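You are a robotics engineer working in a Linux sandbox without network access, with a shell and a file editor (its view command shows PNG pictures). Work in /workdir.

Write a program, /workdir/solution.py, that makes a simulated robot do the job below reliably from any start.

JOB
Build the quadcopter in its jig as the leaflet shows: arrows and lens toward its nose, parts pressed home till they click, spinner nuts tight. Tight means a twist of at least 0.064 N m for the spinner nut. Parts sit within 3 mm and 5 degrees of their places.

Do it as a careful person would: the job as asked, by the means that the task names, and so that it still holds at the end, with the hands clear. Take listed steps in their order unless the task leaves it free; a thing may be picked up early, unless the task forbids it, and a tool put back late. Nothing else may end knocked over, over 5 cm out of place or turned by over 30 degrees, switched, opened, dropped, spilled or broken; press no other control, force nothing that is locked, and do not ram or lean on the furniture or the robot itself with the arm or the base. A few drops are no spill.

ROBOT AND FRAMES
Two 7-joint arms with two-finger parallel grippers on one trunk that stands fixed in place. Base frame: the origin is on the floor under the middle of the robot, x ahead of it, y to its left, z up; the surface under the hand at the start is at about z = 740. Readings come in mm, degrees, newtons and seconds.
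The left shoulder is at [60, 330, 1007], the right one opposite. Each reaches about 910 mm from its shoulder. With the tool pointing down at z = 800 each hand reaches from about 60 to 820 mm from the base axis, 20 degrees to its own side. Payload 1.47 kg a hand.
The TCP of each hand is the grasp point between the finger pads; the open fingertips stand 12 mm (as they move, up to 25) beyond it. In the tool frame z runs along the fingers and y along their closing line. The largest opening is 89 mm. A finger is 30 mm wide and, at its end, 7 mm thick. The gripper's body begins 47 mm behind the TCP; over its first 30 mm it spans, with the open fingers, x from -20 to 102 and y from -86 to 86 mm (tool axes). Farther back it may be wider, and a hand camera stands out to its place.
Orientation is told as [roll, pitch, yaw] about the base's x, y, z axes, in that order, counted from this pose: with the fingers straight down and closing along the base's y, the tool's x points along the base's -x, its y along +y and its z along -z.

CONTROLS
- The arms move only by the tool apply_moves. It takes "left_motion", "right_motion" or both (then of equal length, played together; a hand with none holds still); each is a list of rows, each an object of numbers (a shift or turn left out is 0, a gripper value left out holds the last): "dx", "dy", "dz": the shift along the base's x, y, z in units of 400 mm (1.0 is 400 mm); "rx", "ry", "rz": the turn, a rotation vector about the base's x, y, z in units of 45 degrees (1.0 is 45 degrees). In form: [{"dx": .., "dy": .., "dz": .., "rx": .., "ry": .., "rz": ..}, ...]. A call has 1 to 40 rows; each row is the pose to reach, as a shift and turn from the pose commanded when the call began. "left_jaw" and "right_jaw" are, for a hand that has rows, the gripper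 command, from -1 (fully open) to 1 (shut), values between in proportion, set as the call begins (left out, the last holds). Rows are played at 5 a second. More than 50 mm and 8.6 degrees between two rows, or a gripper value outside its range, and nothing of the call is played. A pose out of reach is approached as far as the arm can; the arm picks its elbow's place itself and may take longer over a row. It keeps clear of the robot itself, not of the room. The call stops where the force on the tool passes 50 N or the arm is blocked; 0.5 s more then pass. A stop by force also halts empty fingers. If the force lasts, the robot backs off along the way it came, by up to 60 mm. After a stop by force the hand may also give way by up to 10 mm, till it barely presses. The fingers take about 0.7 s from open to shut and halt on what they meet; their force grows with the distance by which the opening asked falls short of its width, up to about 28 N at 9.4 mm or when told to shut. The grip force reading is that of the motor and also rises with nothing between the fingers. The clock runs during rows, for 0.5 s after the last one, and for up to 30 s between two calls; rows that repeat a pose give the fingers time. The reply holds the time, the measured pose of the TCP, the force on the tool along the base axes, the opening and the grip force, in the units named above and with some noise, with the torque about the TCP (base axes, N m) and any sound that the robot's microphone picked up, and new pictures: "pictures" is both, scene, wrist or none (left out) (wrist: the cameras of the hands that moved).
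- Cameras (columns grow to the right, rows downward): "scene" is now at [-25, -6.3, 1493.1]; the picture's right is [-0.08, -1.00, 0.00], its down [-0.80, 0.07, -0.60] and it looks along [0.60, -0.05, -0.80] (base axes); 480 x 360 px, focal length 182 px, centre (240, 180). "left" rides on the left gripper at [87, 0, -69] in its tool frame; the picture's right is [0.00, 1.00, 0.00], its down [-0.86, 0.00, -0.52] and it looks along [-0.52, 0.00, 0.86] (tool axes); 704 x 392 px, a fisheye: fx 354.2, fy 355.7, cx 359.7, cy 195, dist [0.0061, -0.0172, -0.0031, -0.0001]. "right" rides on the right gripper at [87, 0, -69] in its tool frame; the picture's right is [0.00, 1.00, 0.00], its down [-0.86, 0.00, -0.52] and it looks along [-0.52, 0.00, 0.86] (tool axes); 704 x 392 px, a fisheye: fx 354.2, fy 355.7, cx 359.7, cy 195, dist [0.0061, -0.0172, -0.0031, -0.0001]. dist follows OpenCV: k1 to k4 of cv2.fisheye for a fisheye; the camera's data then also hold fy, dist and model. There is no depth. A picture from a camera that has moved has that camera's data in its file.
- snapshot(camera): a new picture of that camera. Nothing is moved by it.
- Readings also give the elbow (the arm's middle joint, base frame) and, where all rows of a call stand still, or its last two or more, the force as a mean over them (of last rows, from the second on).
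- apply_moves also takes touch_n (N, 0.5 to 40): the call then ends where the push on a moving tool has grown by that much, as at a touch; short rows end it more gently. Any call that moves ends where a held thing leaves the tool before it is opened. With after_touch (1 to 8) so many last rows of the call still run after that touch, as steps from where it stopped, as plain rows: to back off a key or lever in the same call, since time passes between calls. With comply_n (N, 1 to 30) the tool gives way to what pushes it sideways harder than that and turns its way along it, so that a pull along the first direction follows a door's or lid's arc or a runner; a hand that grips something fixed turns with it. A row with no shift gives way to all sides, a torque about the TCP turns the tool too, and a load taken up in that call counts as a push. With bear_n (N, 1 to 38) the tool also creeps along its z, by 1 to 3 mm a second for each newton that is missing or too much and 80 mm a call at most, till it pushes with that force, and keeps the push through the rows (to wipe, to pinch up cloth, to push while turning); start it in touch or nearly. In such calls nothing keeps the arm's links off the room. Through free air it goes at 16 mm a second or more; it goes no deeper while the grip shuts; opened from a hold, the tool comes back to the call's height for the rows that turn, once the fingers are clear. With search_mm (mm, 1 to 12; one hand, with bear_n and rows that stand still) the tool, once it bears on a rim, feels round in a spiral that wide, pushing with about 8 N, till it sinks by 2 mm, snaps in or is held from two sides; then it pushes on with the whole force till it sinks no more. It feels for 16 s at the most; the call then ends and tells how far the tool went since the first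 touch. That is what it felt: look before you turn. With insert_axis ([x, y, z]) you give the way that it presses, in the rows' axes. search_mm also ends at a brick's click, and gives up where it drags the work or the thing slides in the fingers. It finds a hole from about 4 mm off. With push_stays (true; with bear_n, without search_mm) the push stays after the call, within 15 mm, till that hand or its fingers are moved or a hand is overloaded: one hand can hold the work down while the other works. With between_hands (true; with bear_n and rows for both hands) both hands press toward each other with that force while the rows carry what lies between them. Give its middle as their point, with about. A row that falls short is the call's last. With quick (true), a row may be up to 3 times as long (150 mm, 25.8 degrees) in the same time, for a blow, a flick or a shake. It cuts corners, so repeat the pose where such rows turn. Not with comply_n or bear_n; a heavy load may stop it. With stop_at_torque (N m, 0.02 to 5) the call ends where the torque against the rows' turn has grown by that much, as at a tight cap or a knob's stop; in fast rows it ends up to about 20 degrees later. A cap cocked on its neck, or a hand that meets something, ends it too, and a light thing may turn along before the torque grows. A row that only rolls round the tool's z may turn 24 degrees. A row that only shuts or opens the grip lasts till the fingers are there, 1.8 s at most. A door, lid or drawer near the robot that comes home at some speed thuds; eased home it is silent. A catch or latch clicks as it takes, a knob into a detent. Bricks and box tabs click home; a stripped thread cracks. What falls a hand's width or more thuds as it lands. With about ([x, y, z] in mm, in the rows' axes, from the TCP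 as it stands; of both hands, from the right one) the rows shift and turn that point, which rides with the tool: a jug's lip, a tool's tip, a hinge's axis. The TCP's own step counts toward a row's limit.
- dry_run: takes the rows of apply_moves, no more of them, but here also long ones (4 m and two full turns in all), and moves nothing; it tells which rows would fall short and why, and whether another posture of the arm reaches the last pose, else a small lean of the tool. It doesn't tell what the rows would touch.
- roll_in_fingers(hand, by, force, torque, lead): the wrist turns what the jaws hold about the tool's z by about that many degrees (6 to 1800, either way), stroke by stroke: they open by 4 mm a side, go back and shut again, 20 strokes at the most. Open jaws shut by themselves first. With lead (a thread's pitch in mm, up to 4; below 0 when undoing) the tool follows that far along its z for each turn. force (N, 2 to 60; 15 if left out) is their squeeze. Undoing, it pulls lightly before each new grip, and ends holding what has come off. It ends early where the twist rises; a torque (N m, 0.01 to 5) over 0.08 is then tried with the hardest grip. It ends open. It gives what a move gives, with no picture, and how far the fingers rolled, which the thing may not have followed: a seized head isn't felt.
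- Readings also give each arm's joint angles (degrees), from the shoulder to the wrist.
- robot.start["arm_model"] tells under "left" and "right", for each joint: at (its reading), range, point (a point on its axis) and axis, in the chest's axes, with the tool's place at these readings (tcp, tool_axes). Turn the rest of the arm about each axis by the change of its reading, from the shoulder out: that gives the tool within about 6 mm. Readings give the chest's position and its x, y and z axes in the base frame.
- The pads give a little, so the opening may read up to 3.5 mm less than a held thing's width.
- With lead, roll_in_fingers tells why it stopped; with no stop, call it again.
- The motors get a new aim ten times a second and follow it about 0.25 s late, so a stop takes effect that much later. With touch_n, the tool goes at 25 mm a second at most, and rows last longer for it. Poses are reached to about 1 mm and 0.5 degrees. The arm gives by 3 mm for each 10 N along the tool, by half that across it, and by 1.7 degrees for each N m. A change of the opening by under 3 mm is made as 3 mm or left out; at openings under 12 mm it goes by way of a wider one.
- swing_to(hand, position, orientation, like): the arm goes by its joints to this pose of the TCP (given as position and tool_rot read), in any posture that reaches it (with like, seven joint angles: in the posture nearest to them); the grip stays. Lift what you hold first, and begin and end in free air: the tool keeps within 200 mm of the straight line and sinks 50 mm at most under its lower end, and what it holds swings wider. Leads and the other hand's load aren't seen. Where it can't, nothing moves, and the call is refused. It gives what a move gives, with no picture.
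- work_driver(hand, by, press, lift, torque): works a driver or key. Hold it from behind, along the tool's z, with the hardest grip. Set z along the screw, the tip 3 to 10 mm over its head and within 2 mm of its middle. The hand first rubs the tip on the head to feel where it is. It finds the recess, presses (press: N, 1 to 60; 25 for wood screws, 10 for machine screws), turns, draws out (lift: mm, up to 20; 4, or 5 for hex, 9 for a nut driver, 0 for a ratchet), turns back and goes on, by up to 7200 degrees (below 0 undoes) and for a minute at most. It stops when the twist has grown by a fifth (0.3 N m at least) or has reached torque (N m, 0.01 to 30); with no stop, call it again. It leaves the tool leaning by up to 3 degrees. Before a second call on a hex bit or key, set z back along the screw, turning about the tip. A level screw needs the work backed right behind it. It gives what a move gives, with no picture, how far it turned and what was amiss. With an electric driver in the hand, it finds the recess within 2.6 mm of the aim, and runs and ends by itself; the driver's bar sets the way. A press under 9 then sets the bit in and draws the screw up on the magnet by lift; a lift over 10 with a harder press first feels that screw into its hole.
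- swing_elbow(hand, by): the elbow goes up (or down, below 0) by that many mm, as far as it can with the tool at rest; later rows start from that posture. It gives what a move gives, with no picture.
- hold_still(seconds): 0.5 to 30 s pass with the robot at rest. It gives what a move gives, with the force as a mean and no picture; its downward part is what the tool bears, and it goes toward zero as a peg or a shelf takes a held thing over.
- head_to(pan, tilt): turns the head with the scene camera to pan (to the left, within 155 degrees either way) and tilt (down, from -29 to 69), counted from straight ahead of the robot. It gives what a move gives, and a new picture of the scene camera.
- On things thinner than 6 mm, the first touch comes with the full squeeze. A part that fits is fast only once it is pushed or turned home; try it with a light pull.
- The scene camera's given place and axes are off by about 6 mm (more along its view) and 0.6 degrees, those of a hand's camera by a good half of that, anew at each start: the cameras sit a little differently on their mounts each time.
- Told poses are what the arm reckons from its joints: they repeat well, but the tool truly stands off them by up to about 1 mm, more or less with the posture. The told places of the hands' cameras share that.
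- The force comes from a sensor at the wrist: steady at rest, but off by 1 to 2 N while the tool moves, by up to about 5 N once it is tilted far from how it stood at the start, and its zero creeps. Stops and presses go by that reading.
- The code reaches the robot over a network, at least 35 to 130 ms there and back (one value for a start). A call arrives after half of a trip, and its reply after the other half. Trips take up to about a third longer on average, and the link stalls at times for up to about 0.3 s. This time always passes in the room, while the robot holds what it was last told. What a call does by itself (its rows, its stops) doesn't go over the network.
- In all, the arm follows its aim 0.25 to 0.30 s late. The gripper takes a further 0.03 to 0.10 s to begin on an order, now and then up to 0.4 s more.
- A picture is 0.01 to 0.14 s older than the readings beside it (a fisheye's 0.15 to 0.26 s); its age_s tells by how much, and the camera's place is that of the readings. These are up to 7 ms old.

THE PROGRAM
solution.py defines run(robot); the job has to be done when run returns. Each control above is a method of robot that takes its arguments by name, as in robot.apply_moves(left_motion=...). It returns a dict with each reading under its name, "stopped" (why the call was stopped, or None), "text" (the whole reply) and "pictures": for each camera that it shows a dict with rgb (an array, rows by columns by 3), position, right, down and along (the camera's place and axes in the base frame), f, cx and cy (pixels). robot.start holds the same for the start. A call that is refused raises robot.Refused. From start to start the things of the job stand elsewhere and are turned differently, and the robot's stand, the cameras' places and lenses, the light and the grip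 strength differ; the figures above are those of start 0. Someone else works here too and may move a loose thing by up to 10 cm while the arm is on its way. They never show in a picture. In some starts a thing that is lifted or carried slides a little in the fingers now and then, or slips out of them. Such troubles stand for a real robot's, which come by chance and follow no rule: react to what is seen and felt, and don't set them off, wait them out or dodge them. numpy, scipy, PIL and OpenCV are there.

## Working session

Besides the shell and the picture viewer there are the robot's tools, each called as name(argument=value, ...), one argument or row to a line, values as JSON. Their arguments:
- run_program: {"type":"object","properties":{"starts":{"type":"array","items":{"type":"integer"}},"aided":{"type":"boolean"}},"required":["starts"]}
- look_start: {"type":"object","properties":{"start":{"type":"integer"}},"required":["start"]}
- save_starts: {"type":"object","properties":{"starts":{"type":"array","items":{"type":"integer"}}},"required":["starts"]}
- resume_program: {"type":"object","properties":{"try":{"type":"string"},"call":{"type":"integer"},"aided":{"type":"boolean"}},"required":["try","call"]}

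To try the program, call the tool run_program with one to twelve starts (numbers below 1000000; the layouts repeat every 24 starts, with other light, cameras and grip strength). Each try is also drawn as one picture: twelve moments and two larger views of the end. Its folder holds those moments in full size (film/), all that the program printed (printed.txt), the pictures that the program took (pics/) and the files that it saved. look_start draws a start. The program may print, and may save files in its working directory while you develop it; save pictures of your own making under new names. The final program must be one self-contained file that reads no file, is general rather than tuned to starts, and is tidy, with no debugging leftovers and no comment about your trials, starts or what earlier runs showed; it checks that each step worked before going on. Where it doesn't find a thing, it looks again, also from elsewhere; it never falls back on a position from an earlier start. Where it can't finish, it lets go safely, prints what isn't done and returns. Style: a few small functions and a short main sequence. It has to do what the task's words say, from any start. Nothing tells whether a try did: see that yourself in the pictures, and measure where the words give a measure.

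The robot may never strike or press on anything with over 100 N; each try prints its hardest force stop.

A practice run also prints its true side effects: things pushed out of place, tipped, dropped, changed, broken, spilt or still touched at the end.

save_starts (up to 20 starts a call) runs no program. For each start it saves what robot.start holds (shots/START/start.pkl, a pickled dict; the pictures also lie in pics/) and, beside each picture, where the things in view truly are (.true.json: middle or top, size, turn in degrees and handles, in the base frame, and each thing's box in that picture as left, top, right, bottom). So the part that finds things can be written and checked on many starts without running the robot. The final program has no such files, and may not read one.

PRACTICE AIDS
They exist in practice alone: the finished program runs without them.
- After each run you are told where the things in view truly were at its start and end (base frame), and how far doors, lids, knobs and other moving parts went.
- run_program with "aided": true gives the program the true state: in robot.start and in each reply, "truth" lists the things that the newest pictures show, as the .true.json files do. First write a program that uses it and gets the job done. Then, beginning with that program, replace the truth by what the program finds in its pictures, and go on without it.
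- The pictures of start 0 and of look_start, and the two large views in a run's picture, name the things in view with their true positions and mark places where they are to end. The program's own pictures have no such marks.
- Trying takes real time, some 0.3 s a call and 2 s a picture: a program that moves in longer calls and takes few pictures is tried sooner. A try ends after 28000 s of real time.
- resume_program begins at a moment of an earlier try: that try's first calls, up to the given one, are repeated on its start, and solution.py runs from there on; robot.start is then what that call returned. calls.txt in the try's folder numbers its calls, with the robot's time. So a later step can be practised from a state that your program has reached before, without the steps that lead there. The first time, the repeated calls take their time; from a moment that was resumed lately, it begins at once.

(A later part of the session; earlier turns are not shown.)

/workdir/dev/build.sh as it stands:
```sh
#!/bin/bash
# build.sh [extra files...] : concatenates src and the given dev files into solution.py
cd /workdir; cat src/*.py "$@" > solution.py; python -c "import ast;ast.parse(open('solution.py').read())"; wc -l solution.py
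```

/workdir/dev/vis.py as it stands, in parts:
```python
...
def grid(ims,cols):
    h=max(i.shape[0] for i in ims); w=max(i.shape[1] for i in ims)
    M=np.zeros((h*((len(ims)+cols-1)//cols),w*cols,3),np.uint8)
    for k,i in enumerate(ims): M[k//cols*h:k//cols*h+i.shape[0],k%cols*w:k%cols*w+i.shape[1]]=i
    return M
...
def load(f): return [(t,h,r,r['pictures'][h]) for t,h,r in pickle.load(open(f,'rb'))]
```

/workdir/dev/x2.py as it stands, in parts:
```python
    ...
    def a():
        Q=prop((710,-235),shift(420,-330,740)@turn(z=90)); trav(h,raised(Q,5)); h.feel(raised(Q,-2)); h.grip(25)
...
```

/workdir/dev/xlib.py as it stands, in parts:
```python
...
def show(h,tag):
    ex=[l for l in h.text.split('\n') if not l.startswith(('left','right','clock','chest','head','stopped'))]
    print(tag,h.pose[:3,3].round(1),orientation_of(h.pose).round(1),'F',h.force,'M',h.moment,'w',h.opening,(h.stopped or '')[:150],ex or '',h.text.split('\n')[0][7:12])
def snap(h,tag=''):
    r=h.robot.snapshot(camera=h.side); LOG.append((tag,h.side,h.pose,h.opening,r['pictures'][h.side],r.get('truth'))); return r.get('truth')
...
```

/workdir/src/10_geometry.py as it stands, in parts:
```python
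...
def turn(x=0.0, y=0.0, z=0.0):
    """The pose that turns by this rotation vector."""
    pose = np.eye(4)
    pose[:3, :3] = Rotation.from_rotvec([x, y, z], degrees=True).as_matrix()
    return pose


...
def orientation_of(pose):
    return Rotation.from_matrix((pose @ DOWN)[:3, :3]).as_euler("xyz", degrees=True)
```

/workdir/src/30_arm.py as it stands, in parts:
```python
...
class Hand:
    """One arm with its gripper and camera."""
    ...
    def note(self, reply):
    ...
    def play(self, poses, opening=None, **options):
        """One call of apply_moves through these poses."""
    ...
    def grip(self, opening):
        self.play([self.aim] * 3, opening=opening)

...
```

resume_program(
  try="011_start1",
  call=234,
  aided=true,
)

```text
start 1: the program ran to its end; ended at 418 s after 61 calls; force stops 0; side effects: quad nut0 is still touched; picture: runs/013_start1/film.png
truly, at the start (base frame, mm): green propeller middle [579.0, -243.0, 753.0], turned -102.0 degrees; pink propeller middle [686.0, -240.0, 750.0], turned -105.0 degrees; green propeller middle [632.0, -215.0, 750.0], turned -91.0 degrees; pink propeller middle [710.0, -235.0, 760.0], turned -85.0 degrees; speed controller middle [691.0, 248.0, 744.0], turned -160.0 degrees; brushless motor middle [452.0, -98.0, 752.0], turned 166.0 degrees; spinner nut middle [479.0, -322.0, 748.0], turned -116.0 degrees; brushless motor middle [768.0, -407.0, 752.0], turned -64.0 degrees; spinner nut middle [487.0, -185.0, 748.0], turned -100.0 degrees; brushless motor middle [766.0, -157.0, 752.0], turned -141.0 degrees; spinner nut middle [787.0, -335.0, 748.0], turned -20.0 degrees; brushless motor middle [705.0, -390.0, 752.0], turned 1.0 degrees; spinner nut middle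 [751.0, -283.0, 748.0], turned -80.0 degrees; flight controller middle [412.0, 143.0, 744.0], turned 38.0 degrees; nose camera middle [740.0, 131.0, 750.0], turned -131.0 degrees; radio receiver middle [593.0, 260.0, 749.0], turned -70.0 degrees
truly, at the end (base frame, mm): green propeller middle [579.0, -243.0, 753.0], turned -102.0 degrees; pink propeller middle [686.0, -240.0, 750.0], turned -105.0 degrees; green propeller middle [632.0, -215.0, 750.0], turned -91.0 degrees; pink propeller middle [598.0, -104.0, 792.0], turned 143.0 degrees; speed controller middle [665.0, -30.0, 775.0], turned -90.0 degrees; brushless motor middle [599.0, -104.0, 786.0], turned 130.0 degrees; spinner nut middle [599.0, -104.0, 809.0], turned 59.0 degrees; spinner nut middle [487.0, -185.0, 748.0], turned -100.0 degrees; brushless motor middle [766.0, -157.0, 752.0], turned -141.0 degrees; spinner nut middle [787.0, -335.0, 748.0], turned -20.0 degrees; brushless motor middle [705.0, -390.0, 752.0], turned 1.0 degrees; spinner nut middle [751.0, -283.0, 748.0], turned -80.0 degrees; flight controller middle [665.0, -30.0, 783.0], turned -90.0 degrees; nose camera middle [611.0, -30.0, 779.0], turned -90.0 degrees; radio receiver middle [593.0, 260.0, 749.0], turned -70.0 degrees; top deck middle [676.0, -30.0, 799.0], turned -90.0 degrees
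   truth pink propeller [710.0, -235.0, 760.0] -85.0 0
gripped [ 710.2 -235.3  782.3] [  0.1  -0.1 -85.2] F [-1.  -0.1  0.1] M [ 0.03 -0.14  0.02] w 12.9   359.1
touch [ 599.  -104.4  814.2] [  0.1  -0.  138. ] F [-1.   0.1  1.1] M [-0.03 -0.1   0.03] w 12.9 stopped in row 11 (right hand): the force on the tool changed by as much as was asked; the commanded pose now lies on the row's line, as far along as   374.6
   want [ 598.7  -104.4   814.04]
press 6 {'comply_n': 2, 'insert_axis': [0, 0, -1]} [ 599.4 -103.9  813.9] [ -0.1   0.1 137.9] F [-1.7 -0.7  4.7] M [-0.04 -0.11  0.03] w 12.9   376.8
press 10 {'comply_n': 2, 'insert_axis': [0, 0, -1]} [ 599.4 -103.9  813.9] [ -0.3   0.2 137.9] F [-2.7 -0.6 10.1] M [-0.05 -0.07  0.02] w 12.9   379.0
press 14 {'comply_n': 2, 'insert_axis': [0, 0, -1]} [ 599.4 -103.9  813.8] [ -0.5   0.3 138. ] F [-2.4 -0.1 13.7] M [-0.05 -0.05  0.02] w 12.9   381.2
press 18 {'comply_n': 2, 'insert_axis': [0, 0, -1]} [ 599.4 -103.8  813.8] [ -0.6   0.4 137.9] F [-2.7 -0.8 17.8] M [-0.06 -0.02  0.02] w 12.9   383.4
press 22 {'comply_n': 2, 'insert_axis': [0, 0, -1]} [ 599.4 -103.8  813.8] [ -0.9   0.4 138. ] F [-2.6 -0.4 21.6] M [-0.06  0.01  0.02] w 12.9   385.6
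press 1 {'comply_n': 1, 'insert_axis': [0, 0, -1]} [ 597.7 -104.2  813.9] [ -0.7   0.3 138. ] F [-0.5  0.3  2.8] M [-0.03 -0.09  0.01] w 12.9   387.8
open [ 597.2 -105.   812.8] [ -0.7   0.3 138. ] F [-1.1  0.   0.2] M [ 0.   -0.16  0.01] w 20.7   389.2
up [ 596.7 -104.8  873.2] [ -0.7   0.4 138. ] F [-0.9 -0.2  0. ] M [ 0.03 -0.13  0.02] w 20.7   390.7
   truth pink propeller [598.0, -104.0, 792.0] 143.0 0
   truth spinner nut [380.0, -220.0, 750.0] 119.0 0
gripped [ 380.3 -220.1  768.4] [   0.   -0. -120.] F [-1.  -0.2  0.3] M [ 0.04 -0.16  0.02] w 15.1   408.1
touch [ 599.  -104.3  827.7] [  0.1  -0.1 179.8] F [-0.7 -0.1  0.7] M [ 0.05 -0.16  0.01] w 15.1 stopped in row 7 (right hand): the force on the tool changed by as much as was asked; the commanded pose now lies on the row's line, as far along as t  417.6
   want [ 598.7  -104.4   824.29]
```

```bash
cd /workdir; tail -1 runs/013_start1/calls.txt; python - <<'E'
import sys; sys.path.insert(0,'dev'); from vis import *
ims=[]
for f,k in (('012',1),('013',0)):
    L=pickle.load(open(f'runs/{f}_start1/log.pkl','rb'))
    for tag,(y0,y1) in (('grip',(130,392)),('hover',(130,392))):
        l=[l for l in L if l[0]==tag][k if tag=='grip' else 0]
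        im=l[4]['rgb'][y0:y1,300:420,::-1].astype('f'); im=np.clip(im*255/np.percentile(im,99.5),0,255)
        ims.append(lab(cv2.resize(im.astype('u1'),None,fx=3,fy=3,interpolation=cv2.INTER_CUBIC),f+tag))
cv2.imwrite('v/a.png',grid(ims,4))
E
```

```text
295 417.6 s apply_moves
```

View /workdir/v/a.png

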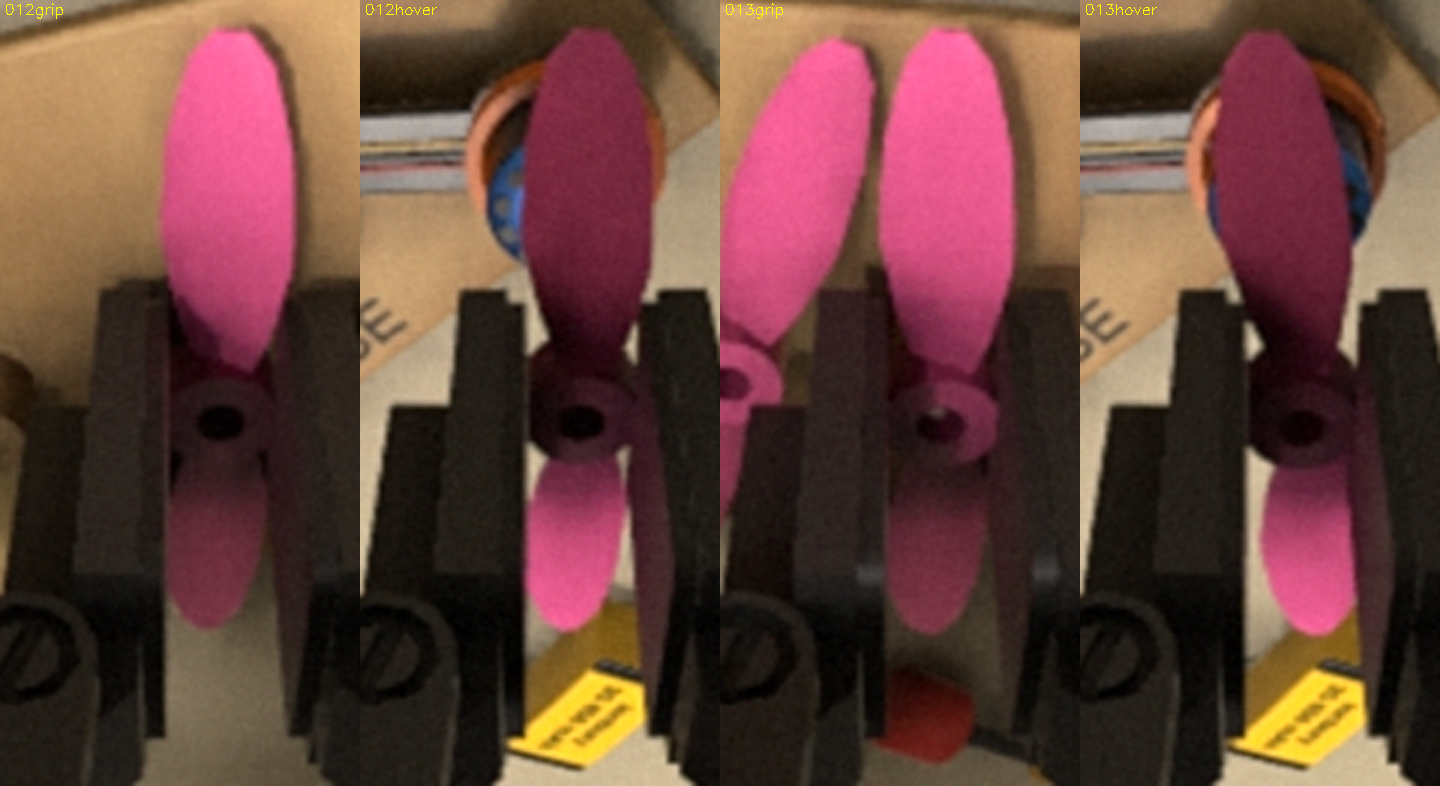

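resume_program(
  try="012_start1",
  call=320,
  aided=true,
)

```text
start 1: the program ran to its end; ended at 585 s after 12 calls; force stops 0; side effects: none; picture: runs/014_start1/film.png
truly, at the start (base frame, mm): green propeller middle [579.0, -243.0, 753.0], turned -102.0 degrees; pink propeller middle [686.0, -240.0, 750.0], turned -105.0 degrees; green propeller middle [632.0, -215.0, 750.0], turned -91.0 degrees; pink propeller middle [710.0, -235.0, 760.0], turned -85.0 degrees; speed controller middle [691.0, 248.0, 744.0], turned -160.0 degrees; brushless motor middle [452.0, -98.0, 752.0], turned 166.0 degrees; spinner nut middle [479.0, -322.0, 748.0], turned -116.0 degrees; brushless motor middle [768.0, -407.0, 752.0], turned -64.0 degrees; spinner nut middle [487.0, -185.0, 748.0], turned -100.0 degrees; brushless motor middle [766.0, -157.0, 752.0], turned -141.0 degrees; spinner nut middle [787.0, -335.0, 748.0], turned -20.0 degrees; brushless motor middle [705.0, -390.0, 752.0], turned 1.0 degrees; spinner nut middle [751.0, -283.0, 748.0], turned -80.0 degrees; flight controller middle [412.0, 143.0, 744.0], turned 38.0 degrees; nose camera middle [740.0, 131.0, 750.0], turned -131.0 degrees; radio receiver middle [593.0, 260.0, 749.0], turned -70.0 degrees
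truly, at the end (base frame, mm): green propeller middle [579.0, -243.0, 753.0], turned -102.0 degrees; pink propeller middle [598.0, -104.0, 792.0], turned 138.0 degrees; green propeller middle [632.0, -215.0, 750.0], turned -91.0 degrees; pink propeller middle [420.0, -330.0, 744.0], turned -90.0 degrees; speed controller middle [665.0, -30.0, 775.0], turned -90.0 degrees; brushless motor middle [599.0, -103.0, 786.0], turned 130.0 degrees; spinner nut middle [599.0, -103.0, 806.0], turned 66.0 degrees; spinner nut middle [487.0, -185.0, 748.0], turned -100.0 degrees; brushless motor middle [766.0, -157.0, 752.0], turned -141.0 degrees; spinner nut middle [787.0, -335.0, 748.0], turned -20.0 degrees; brushless motor middle [705.0, -390.0, 752.0], turned 1.0 degrees; spinner nut middle [751.0, -283.0, 748.0], turned -80.0 degrees; flight controller middle [665.0, -29.0, 783.0], turned -90.0 degrees; nose camera middle [611.0, -29.0, 779.0], turned -90.0 degrees; radio receiver middle [593.0, 260.0, 749.0], turned -70.0 degrees; top deck middle [676.0, -29.0, 799.0], turned -90.0 degrees
roll [ 599.1 -104.6  827.2] [ -0.1   0.1 179.7] F [-0.8 -0.5  0.1] M [ 0.09 -0.1   0.01] w 24.4  ['fingers rolled: 360.0', 'strokes: 4'] 475.4
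   truth spinner nut [599.0, -104.0, 808.0] 62.0 0
roll [ 599.5 -104.2  826.9] [ -0.2   0.1 179.9] F [-0.8 -0.6  0.1] M [ 0.1  -0.1   0.01] w 24.4  ['fingers rolled: 360.0', 'strokes: 4'] 502.3
   truth spinner nut [599.0, -104.0, 807.0] 64.0 0
roll [ 598.8 -104.4  825.6] [ -0.4  -0.3 179.5] F [-1.2 -0.5  0.1] M [ 0.09 -0.18  0.  ] w 24.1  ['fingers rolled: 360.0', 'strokes: 4'] 529.4
   truth spinner nut [599.0, -104.0, 807.0] 65.0 0
roll [ 599.4 -104.2  825.6] [  -0.4   -0.2 -175.5] F [-1.2 -0.8 -0.1] M [ 0.13 -0.18  0.01] w 24.1 the twist at the wrist rose to the torque asked for ['fingers rolled: 341.0', 'strokes: 5'] 563.1
   truth spinner nut [599.0, -104.0, 806.0] 71.0 0
roll [ 599.9 -104.1  825.8] [  -0.3   -0.2 -178.1] F [-0.9 -0.9 -0.1] M [ 0.14 -0.13  0.02] w 24.1 the twist at the wrist rose to the torque asked for ['fingers rolled: 2.0', 'strokes: 2'] 573.9
   truth spinner nut [599.0, -104.0, 806.0] 69.0 0
roll [ 599.9 -103.9  825.8] [ -0.2  -0.2 179.2] F [-1.  -1.2  0.3] M [ 0.2  -0.14  0.01] w 24.1 the twist at the wrist rose to the torque asked for ['fingers rolled: 1.0', 'strokes: 2'] 584.9
   truth spinner nut [599.0, -103.0, 806.0] 66.0 0
```

```bash
cd /workdir; tail -1 runs/014_start1/calls.txt; cat > dev/x3.py <<'E'
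def run(robot):
    h=Hand(robot,'right')
    h.note(robot.hold_still(seconds=1)); show(h,'zero')
    h.grip(0); h.note(robot.hold_still(seconds=1)); show(h,'grip'); print(h.text)
    for k in range(24):
        h.play([h.aim@turn(z=2)]*3); t=[t for t in snap(h) if 'nut' in t['name'] and t['centre'][2]>790] if k%3==2 else None
        print(k,round(orientation_of(h.pose)[2],1),h.moment,h.force,h.opening,t and (t[0]['yaw'],t[0]['centre']),'heard' in h.text and h.text.split('heard')[1][:20])
E
dev/build.sh dev/xlib.py dev/x3.py
```

```text
332 585.0 s snapshot
388 solution.py
```

resume_program(
  try="014_start1",
  call=328,
  aided=true,
)

```text
start 1: the program ran to its end; ended at 598 s after 35 calls; force stops 0; side effects: quad nut0 is still touched; picture: runs/015_start1/film.png
truly, at the start (base frame, mm): green propeller middle [579.0, -243.0, 753.0], turned -102.0 degrees; pink propeller middle [686.0, -240.0, 750.0], turned -105.0 degrees; green propeller middle [632.0, -215.0, 750.0], turned -91.0 degrees; pink propeller middle [710.0, -235.0, 760.0], turned -85.0 degrees; speed controller middle [691.0, 248.0, 744.0], turned -160.0 degrees; brushless motor middle [452.0, -98.0, 752.0], turned 166.0 degrees; spinner nut middle [479.0, -322.0, 748.0], turned -116.0 degrees; brushless motor middle [768.0, -407.0, 752.0], turned -64.0 degrees; spinner nut middle [487.0, -185.0, 748.0], turned -100.0 degrees; brushless motor middle [766.0, -157.0, 752.0], turned -141.0 degrees; spinner nut middle [787.0, -335.0, 748.0], turned -20.0 degrees; brushless motor middle [705.0, -390.0, 752.0], turned 1.0 degrees; spinner nut middle [751.0, -283.0, 748.0], turned -80.0 degrees; flight controller middle [412.0, 143.0, 744.0], turned 38.0 degrees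; nose camera middle [740.0, 131.0, 750.0], turned -131.0 degrees; radio receiver middle [593.0, 260.0, 749.0], turned -70.0 degrees
truly, at the end (base frame, mm): green propeller middle [579.0, -243.0, 753.0], turned -102.0 degrees; pink propeller middle [598.0, -104.0, 792.0], turned 137.0 degrees; green propeller middle [632.0, -215.0, 750.0], turned -91.0 degrees; pink propeller middle [420.0, -330.0, 744.0], turned -90.0 degrees; speed controller middle [665.0, -30.0, 775.0], turned -90.0 degrees; brushless motor middle [599.0, -103.0, 786.0], turned 130.0 degrees; spinner nut middle [599.0, -103.0, 806.0], turned 61.0 degrees; spinner nut middle [487.0, -185.0, 748.0], turned -100.0 degrees; brushless motor middle [766.0, -157.0, 752.0], turned -141.0 degrees; spinner nut middle [787.0, -335.0, 748.0], turned -20.0 degrees; spinner nut middle [751.0, -283.0, 748.0], turned -80.0 degrees; flight controller middle [665.0, -30.0, 783.0], turned -90.0 degrees; nose camera middle [611.0, -30.0, 779.0], turned -90.0 degrees; radio receiver middle [593.0, 260.0, 749.0], turned -70.0 degrees; top deck middle [676.0, -30.0, 799.0], turned -90.0 degrees; drone battery middle [457.0, 9.0, 751.0], turned 20.0 degrees
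 0.01] w 15.7   567.8
clock: 567.8
left_position: [481.3, 330.2, 966.4]
left_tool_rot: [0.3, 30.7, -179.9]
left_ft_force: [-0.3, -0.3, 0.7]
left_mean force: [-0.12, -0.31, 0.67]
left_moment: [0.04, 0.03, 0.03]
left_grip_width: 58.0
left_finger_force: 0.2
left_joint angles: [0.4, -27.1, -0.5, 155.5, 0.1, 20.9, -0.2]
left_elbow: [-27.0, 331.0, 1292.0]
right_position: [599.6, -104.2, 825.7]
right_tool_rot: [-0.4, -0.2, -175.5]
right_ft_force: [-1.2, -0.5, -0.1]
right_mean force: [-1.23, -0.48, -0.02]
right_moment: [0.11, -0.18, 0.01]
right_grip_width: 15.7
right_finger_force: 27.8
right_joint angles: [18.5, 31.1, 4.7, 98.6, -2.6, 50.5, 19.7]
right_elbow: [244.9, -264.1, 1230.9]
chest position: [0.1, 0.0, 1007.0]
chest axes: [[1.0, 0.0, 0.0], [0.0, 1.0, 0.0], [0.0, 0.0, 1.0]]
head pan, tilt: [-5.6, 51.6]
0 -177.4 [ 0.14 -0.15  0.1 ] [-1.1 -0.5 -0.2] 15.7 None False
1 -179.2 [ 0.13 -0.16  0.1 ] [-1.  -0.7  0.2] 15.7 None False
2 178.6 [ 0.14 -0.14  0.11] [-1.3 -0.9 -0.1] 15.7 (66.0, [599.0, -104.0, 806.0]) False
3 176.6 [ 0.09 -0.15  0.1 ] [-1.3 -0.8 -0.1] 15.7 None False
4 174.7 [ 0.09 -0.14  0.09] [-1.2 -0.6  0.1] 15.7 None False
5 172.9 [ 0.11 -0.21  0.11] [-1.6 -0.6  0. ] 15.7 (61.0, [599.0, -103.0, 806.0]) False
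6 170.7 [ 0.16 -0.14  0.16] [-0.9 -0.9  0.1] 15.7 None False
7 168.8 [ 0.15 -0.12  0.16] [-0.7 -1.1 -0.1] 15.1 None False
8 166.6 [ 0.18 -0.14  0.14] [-0.9 -1.5  0.1] 15.1 (61.0, [599.0, -103.0, 806.0]) False
9 164.9 [ 0.17 -0.15  0.16] [-1.  -1.4  0.1] 15.1 None False
10 162.8 [ 0.17 -0.12  0.17] [-0.9 -1.2  0. ] 15.1 None False
11 160.9 [ 0.14 -0.18  0.16] [-1.2 -0.9  0. ] 15.1 (61.0, [599.0, -103.0, 806.0]) False
12 158.7 [ 0.16 -0.13  0.16] [-1.  -1.1  0. ] 15.7 None False
13 156.7 [ 0.16 -0.15  0.15] [-1.2 -1.2  0.2] 15.7 None False
14 154.6 [ 0.11 -0.15  0.13] [-1.1 -0.9  0. ] 15.7 (61.0, [599.0, -103.0, 806.0]) False
15 152.8 [ 0.14 -0.19  0.13] [-1.3 -1.   0.1] 15.7 None False
16 150.8 [ 0.11 -0.15  0.12] [-1.  -0.7  0.1] 15.7 None False
17 148.8 [ 0.16 -0.17  0.09] [-1.2 -1.1  0.1] 15.7 (61.0, [599.0, -103.0, 806.0]) False
18 146.5 [ 0.15 -0.15  0.09] [-1.1 -0.9 -0.1] 15.7 None False
19 144.4 [ 0.13 -0.12  0.06] [-0.8 -0.9  0. ] 15.7 None False
20 142.8 [ 0.18 -0.12  0.05] [-1.  -1.2 -0.1] 15.1 (61.0, [599.0, -103.0, 806.0]) False
21 140.5 [ 0.11 -0.14  0.06] [-1.2 -0.8  0. ] 15.1 None False
22 138.5 [ 0.18 -0.13  0.06] [-1.  -1.2 -0.1] 15.1 None False
23 136.6 [ 0.14 -0.18  0.06] [-1.4 -1.   0.2] 15.1 (61.0, [599.0, -103.0, 806.0]) False
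```

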